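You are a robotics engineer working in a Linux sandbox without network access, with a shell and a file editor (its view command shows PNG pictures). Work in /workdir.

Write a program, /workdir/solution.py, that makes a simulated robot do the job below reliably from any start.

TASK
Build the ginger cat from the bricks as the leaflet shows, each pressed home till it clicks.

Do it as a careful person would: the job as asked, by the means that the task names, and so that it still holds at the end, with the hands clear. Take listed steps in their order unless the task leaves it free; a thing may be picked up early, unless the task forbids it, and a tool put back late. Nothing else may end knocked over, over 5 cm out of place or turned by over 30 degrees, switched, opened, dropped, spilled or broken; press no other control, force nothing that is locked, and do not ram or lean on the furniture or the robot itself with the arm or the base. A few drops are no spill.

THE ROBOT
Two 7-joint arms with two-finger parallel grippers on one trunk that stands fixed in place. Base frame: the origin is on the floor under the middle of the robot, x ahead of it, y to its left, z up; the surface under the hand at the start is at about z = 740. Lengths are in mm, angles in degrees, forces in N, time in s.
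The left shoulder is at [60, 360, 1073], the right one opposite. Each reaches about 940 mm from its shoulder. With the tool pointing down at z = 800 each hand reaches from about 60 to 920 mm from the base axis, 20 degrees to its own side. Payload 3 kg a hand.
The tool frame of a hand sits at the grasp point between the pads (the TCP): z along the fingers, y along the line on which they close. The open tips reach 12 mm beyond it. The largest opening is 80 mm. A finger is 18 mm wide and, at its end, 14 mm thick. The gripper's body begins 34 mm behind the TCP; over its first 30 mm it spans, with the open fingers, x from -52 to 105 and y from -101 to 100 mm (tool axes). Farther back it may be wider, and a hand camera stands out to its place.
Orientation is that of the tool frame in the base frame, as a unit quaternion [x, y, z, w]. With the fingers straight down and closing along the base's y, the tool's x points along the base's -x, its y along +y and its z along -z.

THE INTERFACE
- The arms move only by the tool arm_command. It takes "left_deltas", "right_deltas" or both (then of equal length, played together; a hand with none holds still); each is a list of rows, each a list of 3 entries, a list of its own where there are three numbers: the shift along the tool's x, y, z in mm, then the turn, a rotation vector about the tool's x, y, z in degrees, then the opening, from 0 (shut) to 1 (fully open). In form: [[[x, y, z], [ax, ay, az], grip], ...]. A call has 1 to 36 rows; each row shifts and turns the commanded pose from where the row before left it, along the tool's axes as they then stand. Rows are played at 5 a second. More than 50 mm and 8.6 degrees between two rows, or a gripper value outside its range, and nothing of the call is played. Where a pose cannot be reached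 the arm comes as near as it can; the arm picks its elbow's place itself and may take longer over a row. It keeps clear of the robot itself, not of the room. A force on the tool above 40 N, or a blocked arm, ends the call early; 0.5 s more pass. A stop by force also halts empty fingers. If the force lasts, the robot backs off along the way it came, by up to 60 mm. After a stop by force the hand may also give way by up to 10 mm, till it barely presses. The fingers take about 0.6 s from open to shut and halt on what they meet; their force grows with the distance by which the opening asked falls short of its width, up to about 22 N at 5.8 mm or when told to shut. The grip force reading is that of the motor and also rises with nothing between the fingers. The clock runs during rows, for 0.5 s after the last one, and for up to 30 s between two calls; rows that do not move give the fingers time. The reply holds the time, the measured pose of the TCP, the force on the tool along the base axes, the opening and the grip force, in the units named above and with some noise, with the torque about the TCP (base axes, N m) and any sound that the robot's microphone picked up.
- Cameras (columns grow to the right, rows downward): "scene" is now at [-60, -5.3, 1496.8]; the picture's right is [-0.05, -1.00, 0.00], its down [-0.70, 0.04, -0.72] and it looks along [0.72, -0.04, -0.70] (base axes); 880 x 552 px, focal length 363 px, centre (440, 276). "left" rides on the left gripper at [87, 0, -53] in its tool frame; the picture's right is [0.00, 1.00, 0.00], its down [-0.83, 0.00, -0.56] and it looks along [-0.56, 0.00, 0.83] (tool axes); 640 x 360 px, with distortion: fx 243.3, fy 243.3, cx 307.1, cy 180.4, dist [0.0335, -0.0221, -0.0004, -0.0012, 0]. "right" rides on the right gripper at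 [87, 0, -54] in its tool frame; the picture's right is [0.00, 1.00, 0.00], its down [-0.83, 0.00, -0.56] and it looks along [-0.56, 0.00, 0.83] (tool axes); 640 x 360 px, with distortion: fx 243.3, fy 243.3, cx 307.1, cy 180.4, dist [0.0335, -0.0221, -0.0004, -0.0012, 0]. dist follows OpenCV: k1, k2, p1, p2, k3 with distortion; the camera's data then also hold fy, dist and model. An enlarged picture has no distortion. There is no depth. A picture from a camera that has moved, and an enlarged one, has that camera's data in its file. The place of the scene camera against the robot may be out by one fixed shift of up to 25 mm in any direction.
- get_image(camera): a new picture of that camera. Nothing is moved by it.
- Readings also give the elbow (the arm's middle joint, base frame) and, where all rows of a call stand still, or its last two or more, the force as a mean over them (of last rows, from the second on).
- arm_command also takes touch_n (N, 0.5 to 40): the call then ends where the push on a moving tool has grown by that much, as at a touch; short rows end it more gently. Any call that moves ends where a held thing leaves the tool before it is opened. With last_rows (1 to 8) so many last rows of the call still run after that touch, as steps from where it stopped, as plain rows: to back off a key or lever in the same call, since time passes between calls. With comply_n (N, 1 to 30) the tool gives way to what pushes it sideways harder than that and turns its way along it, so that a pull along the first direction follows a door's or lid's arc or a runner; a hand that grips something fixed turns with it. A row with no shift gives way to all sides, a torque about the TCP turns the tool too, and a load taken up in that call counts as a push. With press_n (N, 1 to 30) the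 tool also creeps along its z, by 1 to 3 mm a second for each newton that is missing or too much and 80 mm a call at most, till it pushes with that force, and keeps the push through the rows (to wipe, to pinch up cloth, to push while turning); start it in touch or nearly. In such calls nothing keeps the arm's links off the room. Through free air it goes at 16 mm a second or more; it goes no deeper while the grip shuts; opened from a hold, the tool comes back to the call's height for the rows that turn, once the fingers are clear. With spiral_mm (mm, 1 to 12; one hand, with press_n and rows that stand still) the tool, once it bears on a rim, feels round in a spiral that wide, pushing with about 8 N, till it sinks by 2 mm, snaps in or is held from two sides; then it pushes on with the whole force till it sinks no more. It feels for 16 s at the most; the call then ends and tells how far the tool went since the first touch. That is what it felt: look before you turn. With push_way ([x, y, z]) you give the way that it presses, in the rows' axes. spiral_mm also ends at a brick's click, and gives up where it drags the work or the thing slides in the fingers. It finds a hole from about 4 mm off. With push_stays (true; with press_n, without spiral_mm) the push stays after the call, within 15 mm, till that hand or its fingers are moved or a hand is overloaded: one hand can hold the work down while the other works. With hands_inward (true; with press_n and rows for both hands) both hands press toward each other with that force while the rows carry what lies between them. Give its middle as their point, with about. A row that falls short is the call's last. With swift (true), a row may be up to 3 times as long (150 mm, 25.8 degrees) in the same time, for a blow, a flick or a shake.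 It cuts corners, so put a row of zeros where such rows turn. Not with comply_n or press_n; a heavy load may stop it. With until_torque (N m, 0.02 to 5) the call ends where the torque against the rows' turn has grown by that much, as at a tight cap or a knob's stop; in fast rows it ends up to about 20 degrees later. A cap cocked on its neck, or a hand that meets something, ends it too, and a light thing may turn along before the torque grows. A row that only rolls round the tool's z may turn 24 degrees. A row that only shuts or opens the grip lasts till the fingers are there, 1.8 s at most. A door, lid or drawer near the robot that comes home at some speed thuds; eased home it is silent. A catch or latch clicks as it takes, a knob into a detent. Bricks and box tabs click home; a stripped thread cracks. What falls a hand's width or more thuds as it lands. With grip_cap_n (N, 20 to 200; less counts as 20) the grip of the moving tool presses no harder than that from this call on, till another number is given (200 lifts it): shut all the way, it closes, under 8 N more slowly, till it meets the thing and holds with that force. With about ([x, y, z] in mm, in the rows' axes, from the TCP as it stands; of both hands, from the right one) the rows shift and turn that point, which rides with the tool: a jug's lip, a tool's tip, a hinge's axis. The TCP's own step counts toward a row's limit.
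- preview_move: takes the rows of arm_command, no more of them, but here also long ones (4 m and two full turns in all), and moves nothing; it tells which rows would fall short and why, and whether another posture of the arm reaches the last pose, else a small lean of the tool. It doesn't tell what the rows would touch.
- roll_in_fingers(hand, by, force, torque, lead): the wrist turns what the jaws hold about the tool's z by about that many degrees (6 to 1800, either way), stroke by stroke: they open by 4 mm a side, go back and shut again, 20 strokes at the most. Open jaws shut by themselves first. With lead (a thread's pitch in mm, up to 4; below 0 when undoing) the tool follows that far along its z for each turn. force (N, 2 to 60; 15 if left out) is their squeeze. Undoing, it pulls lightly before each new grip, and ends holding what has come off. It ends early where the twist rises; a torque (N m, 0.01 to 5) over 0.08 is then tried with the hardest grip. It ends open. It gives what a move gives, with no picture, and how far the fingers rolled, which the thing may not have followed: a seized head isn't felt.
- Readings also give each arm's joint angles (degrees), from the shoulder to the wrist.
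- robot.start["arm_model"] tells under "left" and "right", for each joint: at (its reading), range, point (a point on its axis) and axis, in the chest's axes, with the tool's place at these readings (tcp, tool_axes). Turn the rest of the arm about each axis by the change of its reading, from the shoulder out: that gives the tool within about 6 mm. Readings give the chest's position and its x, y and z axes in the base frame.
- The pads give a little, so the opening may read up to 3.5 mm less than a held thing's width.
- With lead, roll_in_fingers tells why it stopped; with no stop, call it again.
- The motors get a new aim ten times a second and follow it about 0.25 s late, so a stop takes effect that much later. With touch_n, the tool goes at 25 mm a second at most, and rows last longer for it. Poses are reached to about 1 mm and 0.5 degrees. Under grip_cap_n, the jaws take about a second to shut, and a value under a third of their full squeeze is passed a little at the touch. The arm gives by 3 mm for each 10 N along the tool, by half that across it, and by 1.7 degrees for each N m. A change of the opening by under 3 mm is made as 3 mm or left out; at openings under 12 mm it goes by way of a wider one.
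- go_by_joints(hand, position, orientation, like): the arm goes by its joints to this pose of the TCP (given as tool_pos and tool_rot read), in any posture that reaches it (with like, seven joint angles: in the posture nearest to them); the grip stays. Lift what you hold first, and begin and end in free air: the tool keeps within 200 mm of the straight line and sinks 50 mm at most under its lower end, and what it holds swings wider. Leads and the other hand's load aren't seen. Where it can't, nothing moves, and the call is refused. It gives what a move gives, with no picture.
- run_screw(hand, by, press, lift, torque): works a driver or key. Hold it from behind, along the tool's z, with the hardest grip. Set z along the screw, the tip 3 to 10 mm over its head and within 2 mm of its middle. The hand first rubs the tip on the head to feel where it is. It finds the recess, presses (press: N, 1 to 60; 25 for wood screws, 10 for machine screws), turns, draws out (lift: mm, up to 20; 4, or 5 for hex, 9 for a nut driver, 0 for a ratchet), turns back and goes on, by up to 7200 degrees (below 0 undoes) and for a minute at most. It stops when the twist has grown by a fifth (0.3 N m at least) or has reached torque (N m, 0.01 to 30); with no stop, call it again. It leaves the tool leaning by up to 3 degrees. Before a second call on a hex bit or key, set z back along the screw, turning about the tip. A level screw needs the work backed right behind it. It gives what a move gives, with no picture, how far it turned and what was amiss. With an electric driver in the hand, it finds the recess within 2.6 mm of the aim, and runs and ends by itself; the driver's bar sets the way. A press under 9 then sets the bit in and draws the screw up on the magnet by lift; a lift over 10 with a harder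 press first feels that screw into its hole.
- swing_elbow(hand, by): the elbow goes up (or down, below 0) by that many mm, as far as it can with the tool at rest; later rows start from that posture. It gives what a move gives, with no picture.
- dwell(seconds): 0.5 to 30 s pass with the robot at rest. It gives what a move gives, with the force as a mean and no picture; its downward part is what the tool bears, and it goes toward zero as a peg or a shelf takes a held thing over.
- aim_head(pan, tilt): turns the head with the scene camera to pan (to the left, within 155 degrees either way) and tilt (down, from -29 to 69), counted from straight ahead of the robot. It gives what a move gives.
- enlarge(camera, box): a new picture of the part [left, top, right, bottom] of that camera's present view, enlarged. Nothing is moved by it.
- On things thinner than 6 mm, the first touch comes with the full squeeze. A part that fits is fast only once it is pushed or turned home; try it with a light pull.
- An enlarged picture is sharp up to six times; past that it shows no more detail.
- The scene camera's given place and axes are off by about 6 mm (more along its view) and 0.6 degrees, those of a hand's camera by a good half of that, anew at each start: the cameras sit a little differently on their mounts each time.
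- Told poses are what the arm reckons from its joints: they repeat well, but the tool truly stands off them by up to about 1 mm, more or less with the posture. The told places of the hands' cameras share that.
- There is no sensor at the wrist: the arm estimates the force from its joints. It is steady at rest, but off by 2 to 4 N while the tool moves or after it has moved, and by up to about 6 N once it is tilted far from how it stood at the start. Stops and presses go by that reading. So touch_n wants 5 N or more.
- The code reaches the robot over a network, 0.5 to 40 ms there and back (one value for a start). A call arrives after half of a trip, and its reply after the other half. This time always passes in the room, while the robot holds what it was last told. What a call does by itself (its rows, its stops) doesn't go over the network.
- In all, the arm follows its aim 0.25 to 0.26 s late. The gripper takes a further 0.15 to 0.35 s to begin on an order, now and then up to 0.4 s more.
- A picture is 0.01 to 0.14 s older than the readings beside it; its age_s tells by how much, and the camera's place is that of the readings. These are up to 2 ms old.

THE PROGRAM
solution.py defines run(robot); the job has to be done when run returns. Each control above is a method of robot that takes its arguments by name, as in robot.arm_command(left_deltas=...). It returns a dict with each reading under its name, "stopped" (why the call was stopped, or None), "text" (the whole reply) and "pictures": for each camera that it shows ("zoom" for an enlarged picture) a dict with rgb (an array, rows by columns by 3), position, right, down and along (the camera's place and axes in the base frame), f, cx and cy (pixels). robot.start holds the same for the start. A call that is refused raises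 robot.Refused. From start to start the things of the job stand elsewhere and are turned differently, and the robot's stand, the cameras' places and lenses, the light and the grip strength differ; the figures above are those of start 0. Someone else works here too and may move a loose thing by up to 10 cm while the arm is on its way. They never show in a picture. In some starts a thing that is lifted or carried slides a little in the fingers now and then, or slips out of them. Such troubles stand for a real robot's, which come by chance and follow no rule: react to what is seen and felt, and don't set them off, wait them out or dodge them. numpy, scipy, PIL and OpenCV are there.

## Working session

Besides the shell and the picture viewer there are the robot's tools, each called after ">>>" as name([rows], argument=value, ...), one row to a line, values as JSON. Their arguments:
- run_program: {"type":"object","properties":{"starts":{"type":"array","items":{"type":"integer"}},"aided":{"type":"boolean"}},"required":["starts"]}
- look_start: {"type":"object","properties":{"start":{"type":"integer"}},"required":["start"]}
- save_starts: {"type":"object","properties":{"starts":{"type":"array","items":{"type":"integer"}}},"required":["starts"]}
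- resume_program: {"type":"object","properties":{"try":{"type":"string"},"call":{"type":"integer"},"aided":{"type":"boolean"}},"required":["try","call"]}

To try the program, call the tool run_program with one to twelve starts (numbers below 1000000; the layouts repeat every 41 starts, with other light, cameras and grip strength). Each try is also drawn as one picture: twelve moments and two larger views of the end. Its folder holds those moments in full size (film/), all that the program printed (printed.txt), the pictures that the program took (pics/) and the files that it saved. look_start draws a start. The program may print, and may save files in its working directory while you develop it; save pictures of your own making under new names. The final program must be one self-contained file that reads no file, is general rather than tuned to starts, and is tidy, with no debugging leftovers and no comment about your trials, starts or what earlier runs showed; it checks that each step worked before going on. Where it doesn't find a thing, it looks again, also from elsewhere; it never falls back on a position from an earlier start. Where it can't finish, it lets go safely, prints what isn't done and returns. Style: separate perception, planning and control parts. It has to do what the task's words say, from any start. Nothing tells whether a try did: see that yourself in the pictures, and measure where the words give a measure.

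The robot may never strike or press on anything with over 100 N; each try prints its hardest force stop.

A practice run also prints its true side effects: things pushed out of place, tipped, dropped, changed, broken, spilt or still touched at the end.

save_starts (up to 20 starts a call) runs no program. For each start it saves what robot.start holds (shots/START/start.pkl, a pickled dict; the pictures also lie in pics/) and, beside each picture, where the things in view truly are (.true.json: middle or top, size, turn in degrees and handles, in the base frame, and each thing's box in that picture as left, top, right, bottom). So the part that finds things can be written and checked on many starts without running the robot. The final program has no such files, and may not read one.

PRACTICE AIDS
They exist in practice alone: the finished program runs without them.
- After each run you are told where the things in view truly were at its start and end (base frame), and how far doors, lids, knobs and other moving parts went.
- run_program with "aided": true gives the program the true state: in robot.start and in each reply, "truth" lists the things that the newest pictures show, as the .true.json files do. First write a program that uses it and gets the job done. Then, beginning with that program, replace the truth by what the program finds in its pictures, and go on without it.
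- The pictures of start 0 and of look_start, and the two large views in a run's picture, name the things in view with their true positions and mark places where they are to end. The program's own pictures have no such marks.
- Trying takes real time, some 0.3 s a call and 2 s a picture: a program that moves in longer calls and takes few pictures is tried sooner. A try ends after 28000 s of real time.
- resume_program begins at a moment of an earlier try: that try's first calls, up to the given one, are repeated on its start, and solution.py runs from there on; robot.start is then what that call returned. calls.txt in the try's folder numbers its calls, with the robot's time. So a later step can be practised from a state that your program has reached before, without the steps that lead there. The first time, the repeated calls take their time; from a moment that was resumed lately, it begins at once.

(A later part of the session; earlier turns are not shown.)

```bash
cd /workdir && ls && ls src dev && wc -l src/*.py && cat src/a_head.py src/b_geometry.py
```

```text
data
dev
pics
runs
shots
solution.py
src
start0
dev:
S.py
__pycache__
base.py
build.sh
lib.py
mont.py
state.py
sum.sh
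t1.py
t10.py
t11.py
t12.py
t13.py
t14.py
t15.py
t16.py
t2.py
t3.py
t4.py
t5.py
t6.py
t7.py
t8.py
t9.py
tail.py
viz.py
x1.py
x2.py
x3.py
x4.py
x5.py

src:
a_head.py
b_geometry.py
c_fit.py
d_detect.py
e_calib.py
f_sight.py
g_plan.py
h_control.py
i_job.py
   14 src/a_head.py
  296 src/b_geometry.py
  271 src/c_fit.py
  212 src/d_detect.py
   32 src/e_calib.py
  138 src/f_sight.py
  177 src/g_plan.py
   57 src/h_control.py
  229 src/i_job.py
 1426 total
"""Builds the leaflet's ginger cat on the green base plate.

Parts of this file: geometry and the leaflet's model, perception, planning, control, the job.
Lengths are in mm, angles in degrees, forces in N. Poses are 4 x 4 matrices in the base frame.
"""
import itertools
from dataclasses import dataclass, replace
from functools import lru_cache

import cv2
import numpy as np
from scipy.optimize import least_squares
from scipy.spatial import ConvexHull
from scipy.spatial.transform import Rotation


# ======================================================================================
# Geometry
# ======================================================================================

def shift(x=0.0, y=0.0, z=0.0):
    pose = np.eye(4)
    pose[:3, 3] = x, y, z
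    return pose


def turn(x=0.0, y=0.0, z=0.0):
    """The turn by a rotation vector."""
    pose = np.eye(4)
    pose[:3, :3] = Rotation.from_rotvec([x, y, z], degrees=True).as_matrix()
    return pose


def from_vector(six):
    return shift(*six[:3]) @ turn(*six[3:])


def to_vector(pose):
    return np.r_[pose[:3, 3], Rotation.from_matrix(pose[:3, :3]).as_rotvec(degrees=True)]


def level_pose(x, y, z, yaw):
    return shift(x, y, z) @ turn(z=yaw)


def inverse(pose):
    return np.linalg.inv(pose)


def apply(pose, points):
    return np.asarray(points, float) @ pose[:3, :3].T + pose[:3, 3]


def yaw_of(pose):
    return np.degrees(np.arctan2(pose[1, 0], pose[0, 0]))


def wrap(angle, period=360.0):
    return (angle + period / 2) % period - period / 2


def gap(first, second):
    """The level distance between two poses."""
    return float(np.linalg.norm(first[:2, 3] - second[:2, 3]))


def box(xs, ys, zs):
    return np.array(list(itertools.product(xs, ys, zs)), float)


class Solid:
    """A convex body, given by its corners."""

    def __init__(self, corners, planes=None):
        self.corners = np.asarray(corners, float)
        if planes is None:
            planes = np.unique(ConvexHull(self.corners).equations.round(6), axis=0)
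        self.planes = planes

    def moved(self, pose):
        return Solid(apply(pose, self.corners), self.planes @ inverse(pose))

    def heights(self, points):
        """How far each point lies outside each face."""
        return points @ self.planes[:, :3].T + self.planes[:, 3]

    def distance(self, points):
        """A lower bound of each point's distance from the body; below 0 inside it."""
        return self.heights(points).max(axis=-1)

    def hides(self, points, eye, skin=0.15):
        """Which points have this body between them and the eye."""
        start = self.heights(points) + skin
        rate = self.heights(eye) + skin - start
        crossing = -start / np.where(np.abs(rate) < 1e-9, 1e-9, rate)
        enters = np.where(rate < 0, crossing, 0.0).max(axis=1)
        leaves = np.where(rate >= 0, crossing, 1.0).min(axis=1)
        return np.maximum(enters, 0.0) < np.minimum(leaves, 1.0)

    def edges(self):
        """Each edge as its two ends and the normals of its two faces."""
        on_face = np.abs(self.heights(self.corners)) < 1e-3
        for i, j in itertools.combinations(range(len(self.corners)), 2):
            faces = np.flatnonzero(on_face[i] & on_face[j])
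            if len(faces) == 2:
                yield self.corners[i], self.corners[j], *self.planes[faces, :3]


# ======================================================================================
# The bricks and the leaflet's model
# ======================================================================================

TABLE_Z = 740.0
PITCH = 16.0
BRICK = 19.2
FLAT = 6.4
STUD_HEIGHT = 4.2
STUD_RADIUS = 4.6
HOLE_RADIUS = 2.87
SLOPE_LIP = 6.7


@dataclass(frozen=True)
class Kind:
    """A sort of piece. Its frame lies in the middle of its underside, x along the cat."""
    colour: str
    form: str
    columns: int
    rows: int = 2
    bevel: float = 0.25

    def __str__(self):
        return "{} {}x{} {}".format(self.colour, *sorted((self.rows, self.columns)), self.form)

    @property
    def height(self):
        return BRICK if self.form in ("brick", "slope") else FLAT

    @property
    def half(self):
        return np.array([self.columns, self.rows]) * PITCH / 2 - self.bevel

    @property
    def period(self):
        """The smallest turn after which the piece looks the same."""
        return 360 if self.form == "slope" else 90 if self.columns == self.rows else 180

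    @property
    @lru_cache(maxsize=None)
    def body(self):
        x, y = self.half
        if self.form != "slope":
            return Solid(box((-x, x), (-y, y), (0, self.height)))
        side = [(-x, 0), (x, 0), (x, SLOPE_LIP), (0, BRICK), (-x, BRICK)]
        return Solid([(along, across, up) for along, up in side for across in (-y, y)])

    @property
    @lru_cache(maxsize=None)
    def bounds(self):
        """The box round the piece and its studs."""
        x, y = self.half
        return Solid(box((-x, x), (-y, y), (0, self.height + (self.form != "tile") * STUD_HEIGHT)))

    @property
    def studs(self):
        """The foot of each stud."""
        columns = {"tile": 0, "slope": 1}.get(self.form, self.columns)
        xs = (np.arange(columns) - (self.columns - 1) / 2) * PITCH
        ys = (np.arange(self.rows) - (self.rows - 1) / 2) * PITCH
        return box(xs, ys, [self.height]).reshape(-1, 3)


BASE = Kind("green", "plate", 10, 6, 0.0)


@dataclass(frozen=True)
class Step:
    """One piece of the leaflet: its first column on the base, and how high it stands on it.

    grip_at: where along it the fingers take it, over the studs that it goes on and off its neighbour.
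    beside: on which side along the cat it has a neighbour by then.
    """
    number: int
    kind: Kind
    column: int
    bricks_below: int
    flats_below: int = 0
    yaw: int = 0
    grip_at: float = 0.0
    beside: int = 0

    @property
    def seat(self):
        """The piece's pose in the frame of the base."""
        along = (self.column + (self.kind.columns - BASE.columns) / 2) * PITCH
        up = self.bricks_below * BRICK + (1 + self.flats_below) * FLAT
        return level_pose(along, 0, up, self.yaw)


STEPS = (
    Step(2, Kind("white", "brick", 2), 2, 0),
    Step(2, Kind("white", "brick", 2), 6, 0),
    Step(3, Kind("orange", "brick", 2), 2, 1),
    Step(3, Kind("orange", "brick", 2), 6, 1),
    Step(4, Kind("orange", "brick", 6), 2, 2),
    Step(5, Kind("white", "brick", 2), 6, 3),
    Step(5, Kind("brown", "brick", 2), 4, 3, beside=1),
    Step(5, Kind("orange", "brick", 3), 1, 3, grip_at=8, beside=1),
    Step(6, Kind("red", "plate", 2), 6, 4),
    Step(6, Kind("orange", "tile", 2), 3, 4),
    Step(7, Kind("white", "brick", 4), 5, 4, 1),
    Step(7, Kind("brown", "brick", 1), 1, 4),
    Step(8, Kind("orange", "brick", 2), 6, 5, 1),
    Step(8, Kind("orange", "brick", 1), 1, 5),
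    Step(9, Kind("green", "brick", 1), 5, 5, 1, grip_at=-3.5, beside=1),
    Step(9, Kind("green", "brick", 1), 8, 5, 1, grip_at=3.5, beside=-1),
    Step(9, Kind("white", "brick", 1), 1, 6),
    Step(10, Kind("orange", "plate", 4), 5, 6, 1),
    Step(11, Kind("orange", "slope", 2), 5, 6, 2),
    Step(11, Kind("orange", "slope", 2), 7, 6, 2, yaw=180, beside=-1),
)
KINDS = tuple(dict.fromkeys(step.kind for step in STEPS))


def studs_under(step):
    """How many studs a piece goes on."""
    studs = np.vstack([apply(seat, kind.studs) for kind, seat in cat_parts(STEPS.index(step))])
    return int((step.kind.body.moved(step.seat).distance(studs + [0, 0, 1]) < 0).sum())


def cat_parts(count):
    """The base and the first so many pieces, each as its kind and its pose on the base."""
    return [(BASE, np.eye(4))] + [(step.kind, step.seat) for step in STEPS[:count]]


# The leaflet is an A3 sheet on a stand. Its frame lies in the middle of its foot, x to the back.
SHEET = turn(y=28)
SHEET_SIZE = ((-211, 211), (0, 300))
SHEET_PLAN_VIEW = ((-179, -63), (10, 79))
LEAFLET_STAND = Solid(np.vstack([apply(SHEET, box([-4], (-216, 216), (-3, 305))),
                                 box([200], (-216, 216), (-1, 270))]))


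# ======================================================================================
# The robot's shape and reach
# ======================================================================================

SHOULDER = {"left": np.array([60, 360, 1073.0]), "right": np.array([60, -360, 1073.0])}
OUTWARD = {"left": 1, "right": -1}
ARM_LENGTH = 719.0
WRIST_BACK, WRIST_ASIDE = 207.0, 88.0
DOWN = turn(y=180)
TIP = 12.4
WIDEST = 80.0

# Balls round the gripper's body, its connector, its camera and the wrist: x, y, z, radius.
HAND_BALLS = np.array(
    [(0, y, -53, 25) for y in range(-84, 85, 14)] + [(0, y, -85, 36) for y in range(-72, 73, 24)]
    + [(-40, y, z, 24) for y in (-5, 5) for z in (-56, -72)] + [(90, 0, -67, 29), (55, 0, -80, 18)]
    + [(0, 0, -140, 55), (0, 0, -200, 55), (0, -70, -135, 32)], float)


@lru_cache(maxsize=None)
def finger_solids(opening):
    """The two fingers in the tool frame, each as its padded end and its slanting shank."""
    solids = []
    for side in (-1, 1):
        def across(*ys):
            return side * (opening / 2 + np.array(ys))
        solids.append(Solid(box((-9, 9), across(0, 15), (-6, TIP))))
        solids.append(Solid(np.vstack([box((-9, 9), across(9, 15), [-6]),
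                                       box((-10.5, 10.5), across(11, 26), (-23, -34))])))
    return solids


def tool_pose(position, yaw, lean=(0, 0)):
    """The fingers down, turned by yaw about the upright, then leant by a level rotation vector."""
    return shift(*position) @ turn(*lean) @ turn(z=yaw) @ DOWN


def tool_numbers(pose, side):
    """Position, yaw and lean of a tool pose; the yaw lies within the turn that this wrist makes."""
    axis = np.cross([0, 0, -1], pose[:3, 2])
    size = np.linalg.norm(axis)
    lean = axis[:2] / max(size, 1e-9) * np.degrees(np.arctan2(size, -pose[2, 2]))
    middle = -54 * OUTWARD[side]
    return np.r_[pose[:3, 3], middle + wrap(yaw_of(turn(*-lean) @ pose @ DOWN) - middle), lean]


def tool_path(start, goal, side, shares):
    """Poses on the way between two tool poses."""
    first, last = tool_numbers(start, side), tool_numbers(goal, side)
    steps = [first + share * (last - first) for share in shares]
    return [tool_pose(step[:3], step[3], step[4:]) for step in steps]


def wrist_of(pose, side):
    foot = pose[:3, 3] - WRIST_BACK * pose[:3, 2]
    aside = SHOULDER[side] - foot
    aside -= (aside @ pose[:3, 2]) * pose[:3, 2]
    return foot + WRIST_ASIDE * aside / np.linalg.norm(aside)


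def reach_left(pose, side):
    """How much farther the arm could stretch at this pose; below 0 if it cannot take it."""
    out = pose[:2, 3] - SHOULDER[side][:2]
    twist = (np.degrees(np.arctan2(out[1], out[0])) - tool_numbers(pose, side)[3]) * OUTWARD[side]
    if not -105 < twist < 197:
        return -np.inf
    return ARM_LENGTH - np.linalg.norm(wrist_of(pose, side) - SHOULDER[side])
```

```bash
cd /workdir && cat src/c_fit.py src/d_detect.py
```

```text
# ======================================================================================
# Perception: pictures and the fitting of edge models
# ======================================================================================

BODY_EDGE, STUD_RIM, STUD_HOLE = range(3)


class View:
    """A picture without distortion, with its camera and what is known to block its sight."""

    def __init__(self, picture, correction):
        self.rgb = np.asarray(picture["rgb"], np.float32)
        self.size = np.array(self.rgb.shape[1::-1])
        self.f = float(picture["f"])
        self.centre = np.array([picture["cx"], picture["cy"]], float) - PIXEL_SHIFT
        self.told = camera_pose(picture)
        self.pose = self.told @ correction
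        self.tool = None
        self.blockers = []
        self.tensor, self.directions = self._edge_maps()

    def _edge_maps(self):
        """The colour gradient's tensor, and the edges as vectors of twice their angle."""
        smooth = cv2.GaussianBlur(self.rgb, (0, 0), 0.9)
        dx = cv2.Sobel(smooth, cv2.CV_32F, 1, 0, scale=1 / 8)
        dy = cv2.Sobel(smooth, cv2.CV_32F, 0, 1, scale=1 / 8)
        tensor = np.stack([(dx * dx).sum(2), (dx * dy).sum(2), (dy * dy).sum(2)], axis=2)
        light = cv2.GaussianBlur(self.rgb.max(axis=2), (0, 0), 12) + 40
        tensor /= (light * light)[..., None]
        doubled = np.stack([tensor[..., 0] - tensor[..., 2], 2 * tensor[..., 1]], axis=2)
        strength = np.sqrt(np.linalg.norm(doubled, axis=2, keepdims=True)) + 1e-9
        return tensor, doubled / (strength * (strength + EDGE_CONTRAST))

    @property
    def eye(self):
        return self.pose[:3, 3]

    def project(self, points):
        local = (np.asarray(points) - self.eye) @ self.pose[:3, :3]
        return self.centre + self.f * local[..., :2] / np.maximum(local[..., 2:], 1.0)

    def on_level(self, pixels, z):
        """Where the rays through these pixels meet the level z."""
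        flat = (np.asarray(pixels, float) - self.centre) / self.f
        rays = np.concatenate([flat, np.ones_like(flat[..., :1])], axis=-1) @ self.pose[:3, :3].T
        return self.eye + rays * (z - self.eye[2]) / np.minimum(rays[..., 2:], -1e-3)

    def scale(self, point):
        """Pixels for each mm at this point."""
        return self.f / max((point - self.eye) @ self.pose[:3, 2], 1.0)

    def shows(self, points, border=2):
        pixels = self.project(points)
        shown = np.all((pixels > border) & (pixels < self.size - 1 - border), axis=1)
        for solid in self.blockers:
            shown &= ~solid.hides(points, self.eye)
        return shown

    def outline(self, corners):
        return cv2.convexHull(self.project(corners).clip(-9999, 9999).astype(np.float32))[:, 0]

    def mask(self, corner_sets, grow=0):
        """The pixels that these convex bodies cover."""
        mask = np.zeros(self.rgb.shape[:2], np.uint8)
        for corners in corner_sets:
            fill(mask, self.outline(corners))
        return widen(mask, grow) > 0


PIXEL_SHIFT = 0.5
EDGE_CONTRAST = 0.012


def camera_pose(picture):
    pose = shift(*picture["position"])
    axes = np.column_stack([picture[name] for name in ("right", "down", "along")])
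    pose[:3, :3] = Rotation.from_matrix(axes).as_matrix()
    return pose


def fill(mask, polygon):
    cv2.fillConvexPoly(mask, np.round(polygon * 16).astype(np.int32), 1, shift=4)


def widen(mask, pixels):
    """Grows a mask by so many pixels, or shrinks it if they are below 0."""
    radius = int(round(abs(pixels)))
    disc = cv2.getStructuringElement(cv2.MORPH_ELLIPSE, (2 * radius + 1,) * 2)
    return (cv2.dilate if pixels > 0 else cv2.erode)(mask.astype(np.uint8), disc)


def sample(image, pixels):
    """The image between its pixels; pixels has the shape (n, m, 2)."""
    return cv2.remap(image, pixels.astype(np.float32), None, cv2.INTER_LINEAR)


class Model:
    """The edges of bodies and studs that move as one, as points with their tangents."""

    def __init__(self, solids, studs=()):
        self.solids, self.studs = solids, np.reshape(studs, (-1, 3))
        rows = [row for solid in self.solids for row in self._body_rows(solid)]
        rows += [row for stud in self.studs for row in self._stud_rows(stud)]
        table = np.array(rows)
        self.points, self.tangents = table[:, 0:3], table[:, 3:6]
        self.faces, self.sort = table[:, 6:12].reshape(-1, 2, 3), table[:, 12]
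        tops = self.points[self.sort == STUD_RIM]
        self.corners = np.vstack([solid.corners for solid in self.solids] + [tops])
        self.middle = (self.corners.min(axis=0) + self.corners.max(axis=0)) / 2

    @staticmethod
    def _body_rows(solid, spacing=2.0):
        for start, end, first, second in solid.edges():
            length = np.linalg.norm(end - start)
            count = max(int(length / spacing), 2)
            for share in (np.arange(count) + 0.5) / count:
                point = start + share * (end - start)
                yield [*point, *(end - start) / length, *first, *second, BODY_EDGE]

    @staticmethod
    def _stud_rows(foot, count=12):
        for angle in (np.arange(count) + 0.5) * 2 * np.pi / count:
            out = np.array([np.cos(angle), np.sin(angle), 0])
            for radius, sort in ((STUD_RADIUS, STUD_RIM), (HOLE_RADIUS, STUD_HOLE)):
                point = foot + radius * out + [0, 0, STUD_HEIGHT]
                yield [*point, -out[1], out[0], 0, 0, 0, 1, 0, 0, 1, sort]

    def facing(self, eye):
        """The indices of the edge points that the model does not hide from this eye."""
        rays = eye - self.points
        rays /= np.linalg.norm(rays, axis=1, keepdims=True)
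        index = np.flatnonzero((np.einsum("nfk,nk->nf", self.faces, rays) > 0.02).any(axis=1))
        for solid in self.solids:
            index = index[~solid.hides(self.points[index], eye)]
        body = index[self.sort[index] == BODY_EDGE]
        points, rays = self.points[body, None], rays[body, None]
        rise = self.studs[:, 2] + STUD_HEIGHT * 0.8 - points[..., 2]
        passing = points[..., :2] + rays[..., :2] * (rise / np.maximum(rays[..., 2], 0.05))[..., None]
        near = np.linalg.norm(passing - self.studs[:, :2], axis=2) < STUD_RADIUS + 0.5
        return np.setdiff1d(index, body[(near & (rise > 0)).any(axis=1)])


@lru_cache(maxsize=None)
def piece_model(kind):
    return Model([kind.body], kind.studs)


@lru_cache(maxsize=None)
def cat_model(count):
    """The base with the first so many pieces on it."""
    parts = cat_parts(count)
    return Model([kind.body.moved(seat) for kind, seat in parts],
                 np.vstack([apply(seat, kind.studs) for kind, seat in parts]))


@lru_cache(maxsize=None)
def leaflet_model():
    """The sheet's outline and that of the green view from above on it."""
    return Model([Solid(box(depths, *sides)).moved(SHEET)
                  for depths, sides in (((0, 0.4), SHEET_SIZE), ((-0.4, 0), SHEET_PLAN_VIEW))])


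@dataclass
class Fit:
    """A model's pose, how well the picture bears its edges out, and the share of them in view."""
    pose: np.ndarray
    support: float
    shown: float


class EdgeFitter:
    """Moves a model till its edges lie on those of a picture.

    Moves are six numbers: shifts along and turns about the model's own axes, at its middle.
    """

    def __init__(self, view, model, pose):
        self.view, self.model, self.pose = view, model, pose
        self.pick_edges()

    def pick_edges(self):
        facing = self.model.facing(apply(inverse(self.pose), self.view.eye))
        self.index = facing[self.view.shows(apply(self.pose, self.model.points[facing]))]
        self.shown = len(self.index) / max(len(facing), 1)

    def moved(self, move):
        return self.pose @ shift(*self.model.middle) @ from_vector(move) @ shift(*-self.model.middle)

    def layout(self, stride=1):
        """The edge points in the picture, their normals, and their travel for each move."""
        index = self.index[::stride]
        points = self.model.points[index]
        pixels = self.view.project(apply(self.pose, points))
        along = self.view.project(apply(self.pose, points + 0.1 * self.model.tangents[index])) - pixels
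        normals = along[:, ::-1] * [1, -1] / (np.linalg.norm(along, axis=1, keepdims=True) + 1e-9)
        travel = [self.view.project(apply(self.moved(move), points)) - pixels for move in np.eye(6) * 0.1]
        return pixels, normals, np.stack(travel, axis=2) / 0.1

    @staticmethod
    def agreement(directions, pixels, normals):
        """How well the picture's edges agree with the model's, for each set of pixels."""
        doubled = np.column_stack([normals[:, 0] ** 2 - normals[:, 1] ** 2, 2 * normals.prod(axis=1)])
        return np.einsum("mnk,nk->mn", sample(directions, pixels), doubled)

    def search(self, spans, step=0.8):
        """Tries a grid of moves within these spans and takes the best."""
        if len(self.index) < 12:
            return self
        pixels, normals, travel = self.layout(stride=2 * (len(self.index) // 700) + 1)
        radius = np.linalg.norm(self.model.corners - self.model.middle, axis=1).max()
        steps = [step] * 3 + [1.5 * np.degrees(step / radius)] * 3
        axes = [np.arange(-round(span / size), round(span / size) + 1) * size for span, size in zip(spans, steps)]
        moves = np.array(list(itertools.product(*axes)), np.float32)
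        blur = 0.4 * step * self.view.scale(self.pose[:3, 3])
        directions = cv2.GaussianBlur(self.view.directions, (0, 0), blur)
        rates = travel.reshape(-1, 6).T.astype(np.float32)
        scores = [self.agreement(directions, pixels + (chunk @ rates).reshape(len(chunk), -1, 2), normals).mean(1)
                  for chunk in np.array_split(moves, len(moves) // 1000 + 1)]
        self.pose = self.moved(moves[np.argmax(np.concatenate(scores))])
        self.pick_edges()
        return self

    def offsets(self, pixels, normals, reach):
        """How far along its normal each point finds an edge, and how clear that edge is."""
        along = np.linspace(-1.5, 1.5, 25) * reach
        tensor = sample(self.view.tensor, pixels[:, None] + along[:, None] * normals[:, None])
        nx, ny = normals[:, :1], normals[:, 1:]
        profile = np.sqrt(np.maximum(
            nx * nx * tensor[..., 0] + 2 * nx * ny * tensor[..., 1] + ny * ny * tensor[..., 2], 0))
        profile = cv2.GaussianBlur(profile, (7, 1), 0.4 / (along[1] - along[0]))
        left, middle, right = profile[:, :-2], profile[:, 1:-1], profile[:, 2:]
        clear = middle / (middle + 2 * EDGE_CONTRAST) * ((middle >= left) & (middle > right))
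        best = np.argmax(clear * np.exp(-(along[1:-1] / reach) ** 2), axis=1)
        at = np.arange(len(best)), best
        bend = np.maximum(2 * middle[at] - left[at] - right[at], 1e-9)
        fine = np.clip((right[at] - left[at]) / (2 * bend), -0.5, 0.5)
        return along[best + 1] + fine * (along[1] - along[0]), clear[at] ** 2

    def refine(self, freedom, reaches=(1.0, 0.8, 0.6, 0.5, 0.4, 0.4)):
        """Least squares on the nearest edges. freedom: how far each move may be off beforehand."""
        stiffness = np.diag(1 / np.maximum(freedom, 1e-4) ** 2)
        total = np.zeros(6)
        scale = self.view.scale(self.pose[:3, 3])
        for reach in reaches if len(self.index) >= 12 else ():
            reach = max(reach * scale, 1.3)
            pixels, normals, travel = self.layout()
            offsets, clear = self.offsets(pixels, normals, reach)
            rates = np.einsum("nk,nkm->nm", normals, travel)
            move = np.zeros(6)
            for _ in range(4):
                weights = clear / (1 + ((offsets - rates @ move) / (0.4 * reach)) ** 2) ** 2
                move = np.linalg.solve((rates.T * weights) @ rates + stiffness,
                                       (rates.T * weights) @ offsets - stiffness @ total)
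            total += move
            self.pose = self.moved(move)
        return self

    def result(self):
        if len(self.index) < 12:
            return Fit(self.pose, 0.0, self.shown)
        pixels, normals, _ = self.layout()
        agreement = self.agreement(self.view.directions, pixels[None], normals)[0]
        body = self.model.sort[self.index] == BODY_EDGE
        support = np.mean([agreement[group].mean() for group in (body, ~body) if group.sum() >= 6])
        return Fit(self.pose, float(support), self.shown)


ON_TABLE = (9, 9, 0, 0, 0, 9)
UNBOUND = (9, 9, 9, 9, 9, 9)


# ======================================================================================
# Perception: finding the pieces, the base and the leaflet
# ======================================================================================

FAMILY = {"white": "white", "green": "green", "orange": "warm", "red": "warm", "brown": "warm"}


class Colours:
    """A picture's pixels sorted by their colour against that of the table round them."""

    def __init__(self, view):
        logs = np.log(cv2.GaussianBlur(view.rgb, (0, 0), 1.2) + 6)
        tones = np.dstack([logs[..., 0] - logs[..., 1], logs[..., 2] - logs[..., 1], logs[..., 0]])
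        plain = (np.abs(tones[..., 0] - 0.08) < 0.16) & (np.abs(tones[..., 1] + 0.22) < 0.2)
        plain &= view.rgb.max(axis=2) > 45
        typical = np.median(tones[plain], axis=0) if plain.any() else np.array([0.08, -0.22, 5.0])
        bare = plain & np.all(np.abs(tones - typical)[..., :2] < (0.1, 0.11), axis=2)
        reach = 25 * view.scale(view.on_level(view.size / 2, TABLE_Z))
        for _ in range(2):
            self.tones = tones - self._spread(tones, bare, typical, reach)
            bare &= self.tones[..., 1] < 0.025
        red, blue, light = self.tones.transpose(2, 0, 1)
        self.table = self._largest_hull(bare)
        grey = (np.abs(red) < 0.2) & (light > -0.9)
        lit = widen(grey & (blue > 0.06), -2)
        near_lit = cv2.distanceTransform(1 - lit, cv2.DIST_L2, 3) < 0.6 * reach
        shaded = grey & near_lit & (cv2.GaussianBlur(blue.clip(-0.05, 0.08), (0, 0), 1.5) > 0.022)
        self.masks = {"warm": red > 0.22, "green": red < -0.25, "white": shaded}

    @staticmethod
    def _spread(tones, bare, typical, reach, thin=8):
        """The table's tones, carried over the things that lie on it."""
        weighted = np.dstack([tones * bare[..., None], bare]).astype(np.float32)
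        small = cv2.resize(weighted, None, fx=1 / thin, fy=1 / thin, interpolation=cv2.INTER_AREA)
        small = cv2.GaussianBlur(small, (0, 0), max(reach / thin, 1.0))
        mean = (small[..., :3] + 1e-3 * typical) / (small[..., 3:] + 1e-3)
        return cv2.resize(mean.astype(np.float32), tones.shape[1::-1])

    @staticmethod
    def _largest_hull(mask):
        hull = np.zeros(mask.shape, np.uint8)
        for blob in blobs(widen(mask, -2), 1)[:1]:
            fill(hull, cv2.convexHull(cv2.findNonZero(blob.astype(np.uint8)))[:, 0])
        return hull > 0

    def name(self, region):
        """The colour of a region of the picture."""
        if not region.any():
            return None
        red, blue, light = np.median(self.tones[region], axis=0)
        if red < -0.2:
            return "green"
        if red < 0.15:
            return "white" if blue > 0.02 else None
        if light < -0.5 and red < 1.0:
            return "brown"
        return "red" if red > 0.7 and blue > -0.35 * red else "orange"


def blobs(mask, least):
    """The connected parts of a mask with at least so many pixels, the largest first."""
    _, labels, stats, _ = cv2.connectedComponentsWithStats(mask.astype(np.uint8))
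    areas = stats[1:, cv2.CC_STAT_AREA]
    return [labels == 1 + i for i in np.argsort(-areas)[:40] if areas[i] >= least]


def centre_of(blob):
    return np.argwhere(blob).mean(axis=0)[::-1]


@dataclass(eq=False)
class Piece:
    """A loose piece where it was last seen."""
    kind: Kind
    pose: np.ndarray
    support: float = 0.0

    @property
    def corners(self):
        return apply(self.pose, piece_model(self.kind).corners)

    @property
    def bounds(self):
        return self.kind.bounds.moved(self.pose)

    @property
    def radius(self):
        return np.linalg.norm(self.kind.half)

    def overlaps(self, other):
        return self.bounds.distance(other.bounds.corners.mean(axis=0)) < 3


class Silhouettes:
    """Lays the outlines of models over one blob, seen from above on the level z, 1 mm a cell."""

    def __init__(self, view, blob, unknown, z, margin):
        self.eye, self.z = view.eye, z
        rim = view.on_level(cv2.convexHull(cv2.findNonZero(blob.astype(np.uint8)))[:, 0], z)[:, :2]
        self.spot = (rim.min(axis=0) + rim.max(axis=0)) / 2
        reach = np.minimum(rim.max(axis=0) - self.spot, 200) + margin
        self.origin = self.spot - reach
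        xs, ys = np.meshgrid(*(start + np.arange(2 * size) for start, size in zip(self.origin, reach)))
        pixels = view.project(np.dstack([xs, ys, np.full_like(xs, z)]))
        self.worth = sample(np.where(blob, 1, np.where(unknown, 0, -1)).astype(np.float32), pixels)
        self.worth /= max(self.worth.clip(min=0).sum(), 1)

    def best(self, model, rest):
        """The best place for a model that rests in this way, with the share of the blob it explains."""
        pose = shift(*self.spot, self.z) @ rest
        rays = apply(pose, model.corners) - self.eye
        cast = self.eye[:2] + rays[:, :2] * (self.z - self.eye[2]) / rays[:, 2:]
        low = cast.min(axis=0)
        size = (np.ceil(cast.max(axis=0) - low) + 1).astype(int)[::-1]
        if np.any(size > self.worth.shape):
            return -np.inf, pose
        stamp = np.zeros(size, np.uint8)
        fill(stamp, cv2.convexHull((cast - low).astype(np.float32))[:, 0])
        _, score, _, at = cv2.minMaxLoc(cv2.matchTemplate(self.worth, stamp.astype(np.float32), cv2.TM_CCORR))
        parallax = (self.eye[2] - apply(pose, model.middle)[2]) / (self.eye[2] - self.z)
        return score, shift(*(self.origin + at - low) * parallax) @ pose

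    def ranked(self, model, rests, count):
        return sorted((self.best(model, rest) for rest in rests), key=lambda found: -found[0])[:count]


def upright(period, step=9):
    return [turn(z=yaw) for yaw in range(0, period, step)]


def explain_blob(view, colours, blob, unknown, family):
    """The piece that best accounts for a blob, or for a part of it."""
    shapes = {(kind.form, kind.columns): kind for kind in KINDS if FAMILY[kind.colour] == family}
    silhouettes = Silhouettes(view, blob, unknown, TABLE_Z, 30)
    guesses = [(score, kind, pose) for kind in shapes.values()
               for score, pose in silhouettes.ranked(piece_model(kind), upright(kind.period), 4 if kind.period > 180 else 2)]
    top = max(score for score, _, _ in guesses)
    best, best_merit = None, 0.0
    for score, shape, pose in guesses:
        if score < 0.62 * top:
            continue
        fit = EdgeFitter(view, piece_model(shape), pose).search((3, 3, 0, 0, 0, 8)).refine(ON_TABLE).result()
        region = view.mask([apply(fit.pose, shape.body.corners)])
        kind = Kind(colours.name(region & ~unknown), shape.form, shape.columns)
        inside, outside = (region & blob).sum(), (region & ~blob & ~unknown).sum()
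        merit = fit.support + 0.5 * (inside - outside) / (blob.sum() * top)
        if kind in KINDS and fit.support > 0.45 and fit.shown > 0.6 and inside > 1.5 * outside and merit > best_merit:
            best, best_merit = Piece(kind, fit.pose, fit.support), merit
    return best


def find_pieces(view, known):
    """The loose pieces in a picture. known: corner sets of other things that it may show."""
    colours = Colours(view)
    unknown = view.mask([solid.corners for solid in view.blockers] + list(known), 2)
    pieces = []
    for family, mask in colours.masks.items():
        queue = blobs(widen(widen(mask & ~unknown, -1), 1), 60)
        while queue:
            blob = queue.pop()
            spot = view.on_level(centre_of(blob), TABLE_Z + FLAT)
            area = blob.sum() / view.scale(spot) ** 2
            cut = blob[[0, -1]].any() or blob[:, [0, -1]].any()
            if cut or not (200 < area < 12000 and colours.table[blob].mean() > 0.3):
                continue
            piece = explain_blob(view, colours, blob, unknown, family)
            if piece:
                pieces.append(piece)
                taken = view.mask([piece.corners], view.scale(spot))
                unknown |= taken
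                queue += blobs(widen(widen(blob & ~taken, -2), 2), 60)
    return pieces


def find_base(view, count=0, height_doubt=0.0):
    """The base with so many pieces on it, wherever it is in the picture, or None."""
    colours = Colours(view)
    coloured = colours.masks["warm"] | colours.masks["white"] if count else False
    green = colours.masks["green"]
    unknown = view.mask([solid.corners for solid in view.blockers], 2) | coloured | green
    heights = TABLE_Z + np.linspace(-height_doubt, height_doubt, 7 if height_doubt else 1)
    model, fits = cat_model(count), []
    for blob in blobs(widen(widen(widen(green, 3), -6), 3), 200)[:3]:
        if blob.sum() / view.scale(view.on_level(centre_of(blob), TABLE_Z)) ** 2 < 2500:
            continue
        rough = Silhouettes(view, blob, unknown, TABLE_Z, 90).ranked(cat_model(0), upright(180, 4), 1)[0][1]
        rests = [turn(z=yaw_of(rough) + change) for change in np.arange(-6, 7, 1.5)]
        guesses = [Silhouettes(view, blob, unknown, z, 90).ranked(cat_model(0), rests, 1)[0] for z in heights]
        for _, pose in sorted(guesses, key=lambda guess: -guess[0])[:2]:
            for flip in (0, 180) if count else (0,):
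                fitter = EdgeFitter(view, model, pose @ turn(z=flip))
                fitter.search((5, 5, height_doubt / 3, 0, 0, 1.5), 1.2)
                fitter.refine(UNBOUND if height_doubt else ON_TABLE, (1.2, 1, 1, 0.8, 0.6, 0.5, 0.4))
                fits.append(fitter.result())
    best = max(fits, key=lambda fit: fit.support, default=None)
    return best if best and best.support > 0.55 and best.shown > 0.5 else None


def find_leaflet(view):
    """The leaflet's pose, found from the green view from above that is printed on it, or None."""
    mark = apply(SHEET, [0, *np.mean(SHEET_PLAN_VIEW, axis=1)])
    fits = []
    for blob in blobs(widen(Colours(view).masks["green"], 1), 150)[:4]:
        spot = view.on_level(centre_of(blob), TABLE_Z + mark[2])
        for yaw in range(-48, 49, 8):
            fitter = EdgeFitter(view, leaflet_model(), level_pose(*spot, yaw) @ shift(*-mark))
            fitter.search((21, 15, 0, 0, 0, 4), 3.0).refine(ON_TABLE, (4, 3, 2, 2))
            fits.append(fitter.result())
    best = max(fits, key=lambda fit: fit.support * fit.shown, default=None)
    return best if best and best.support > 0.35 else None
```

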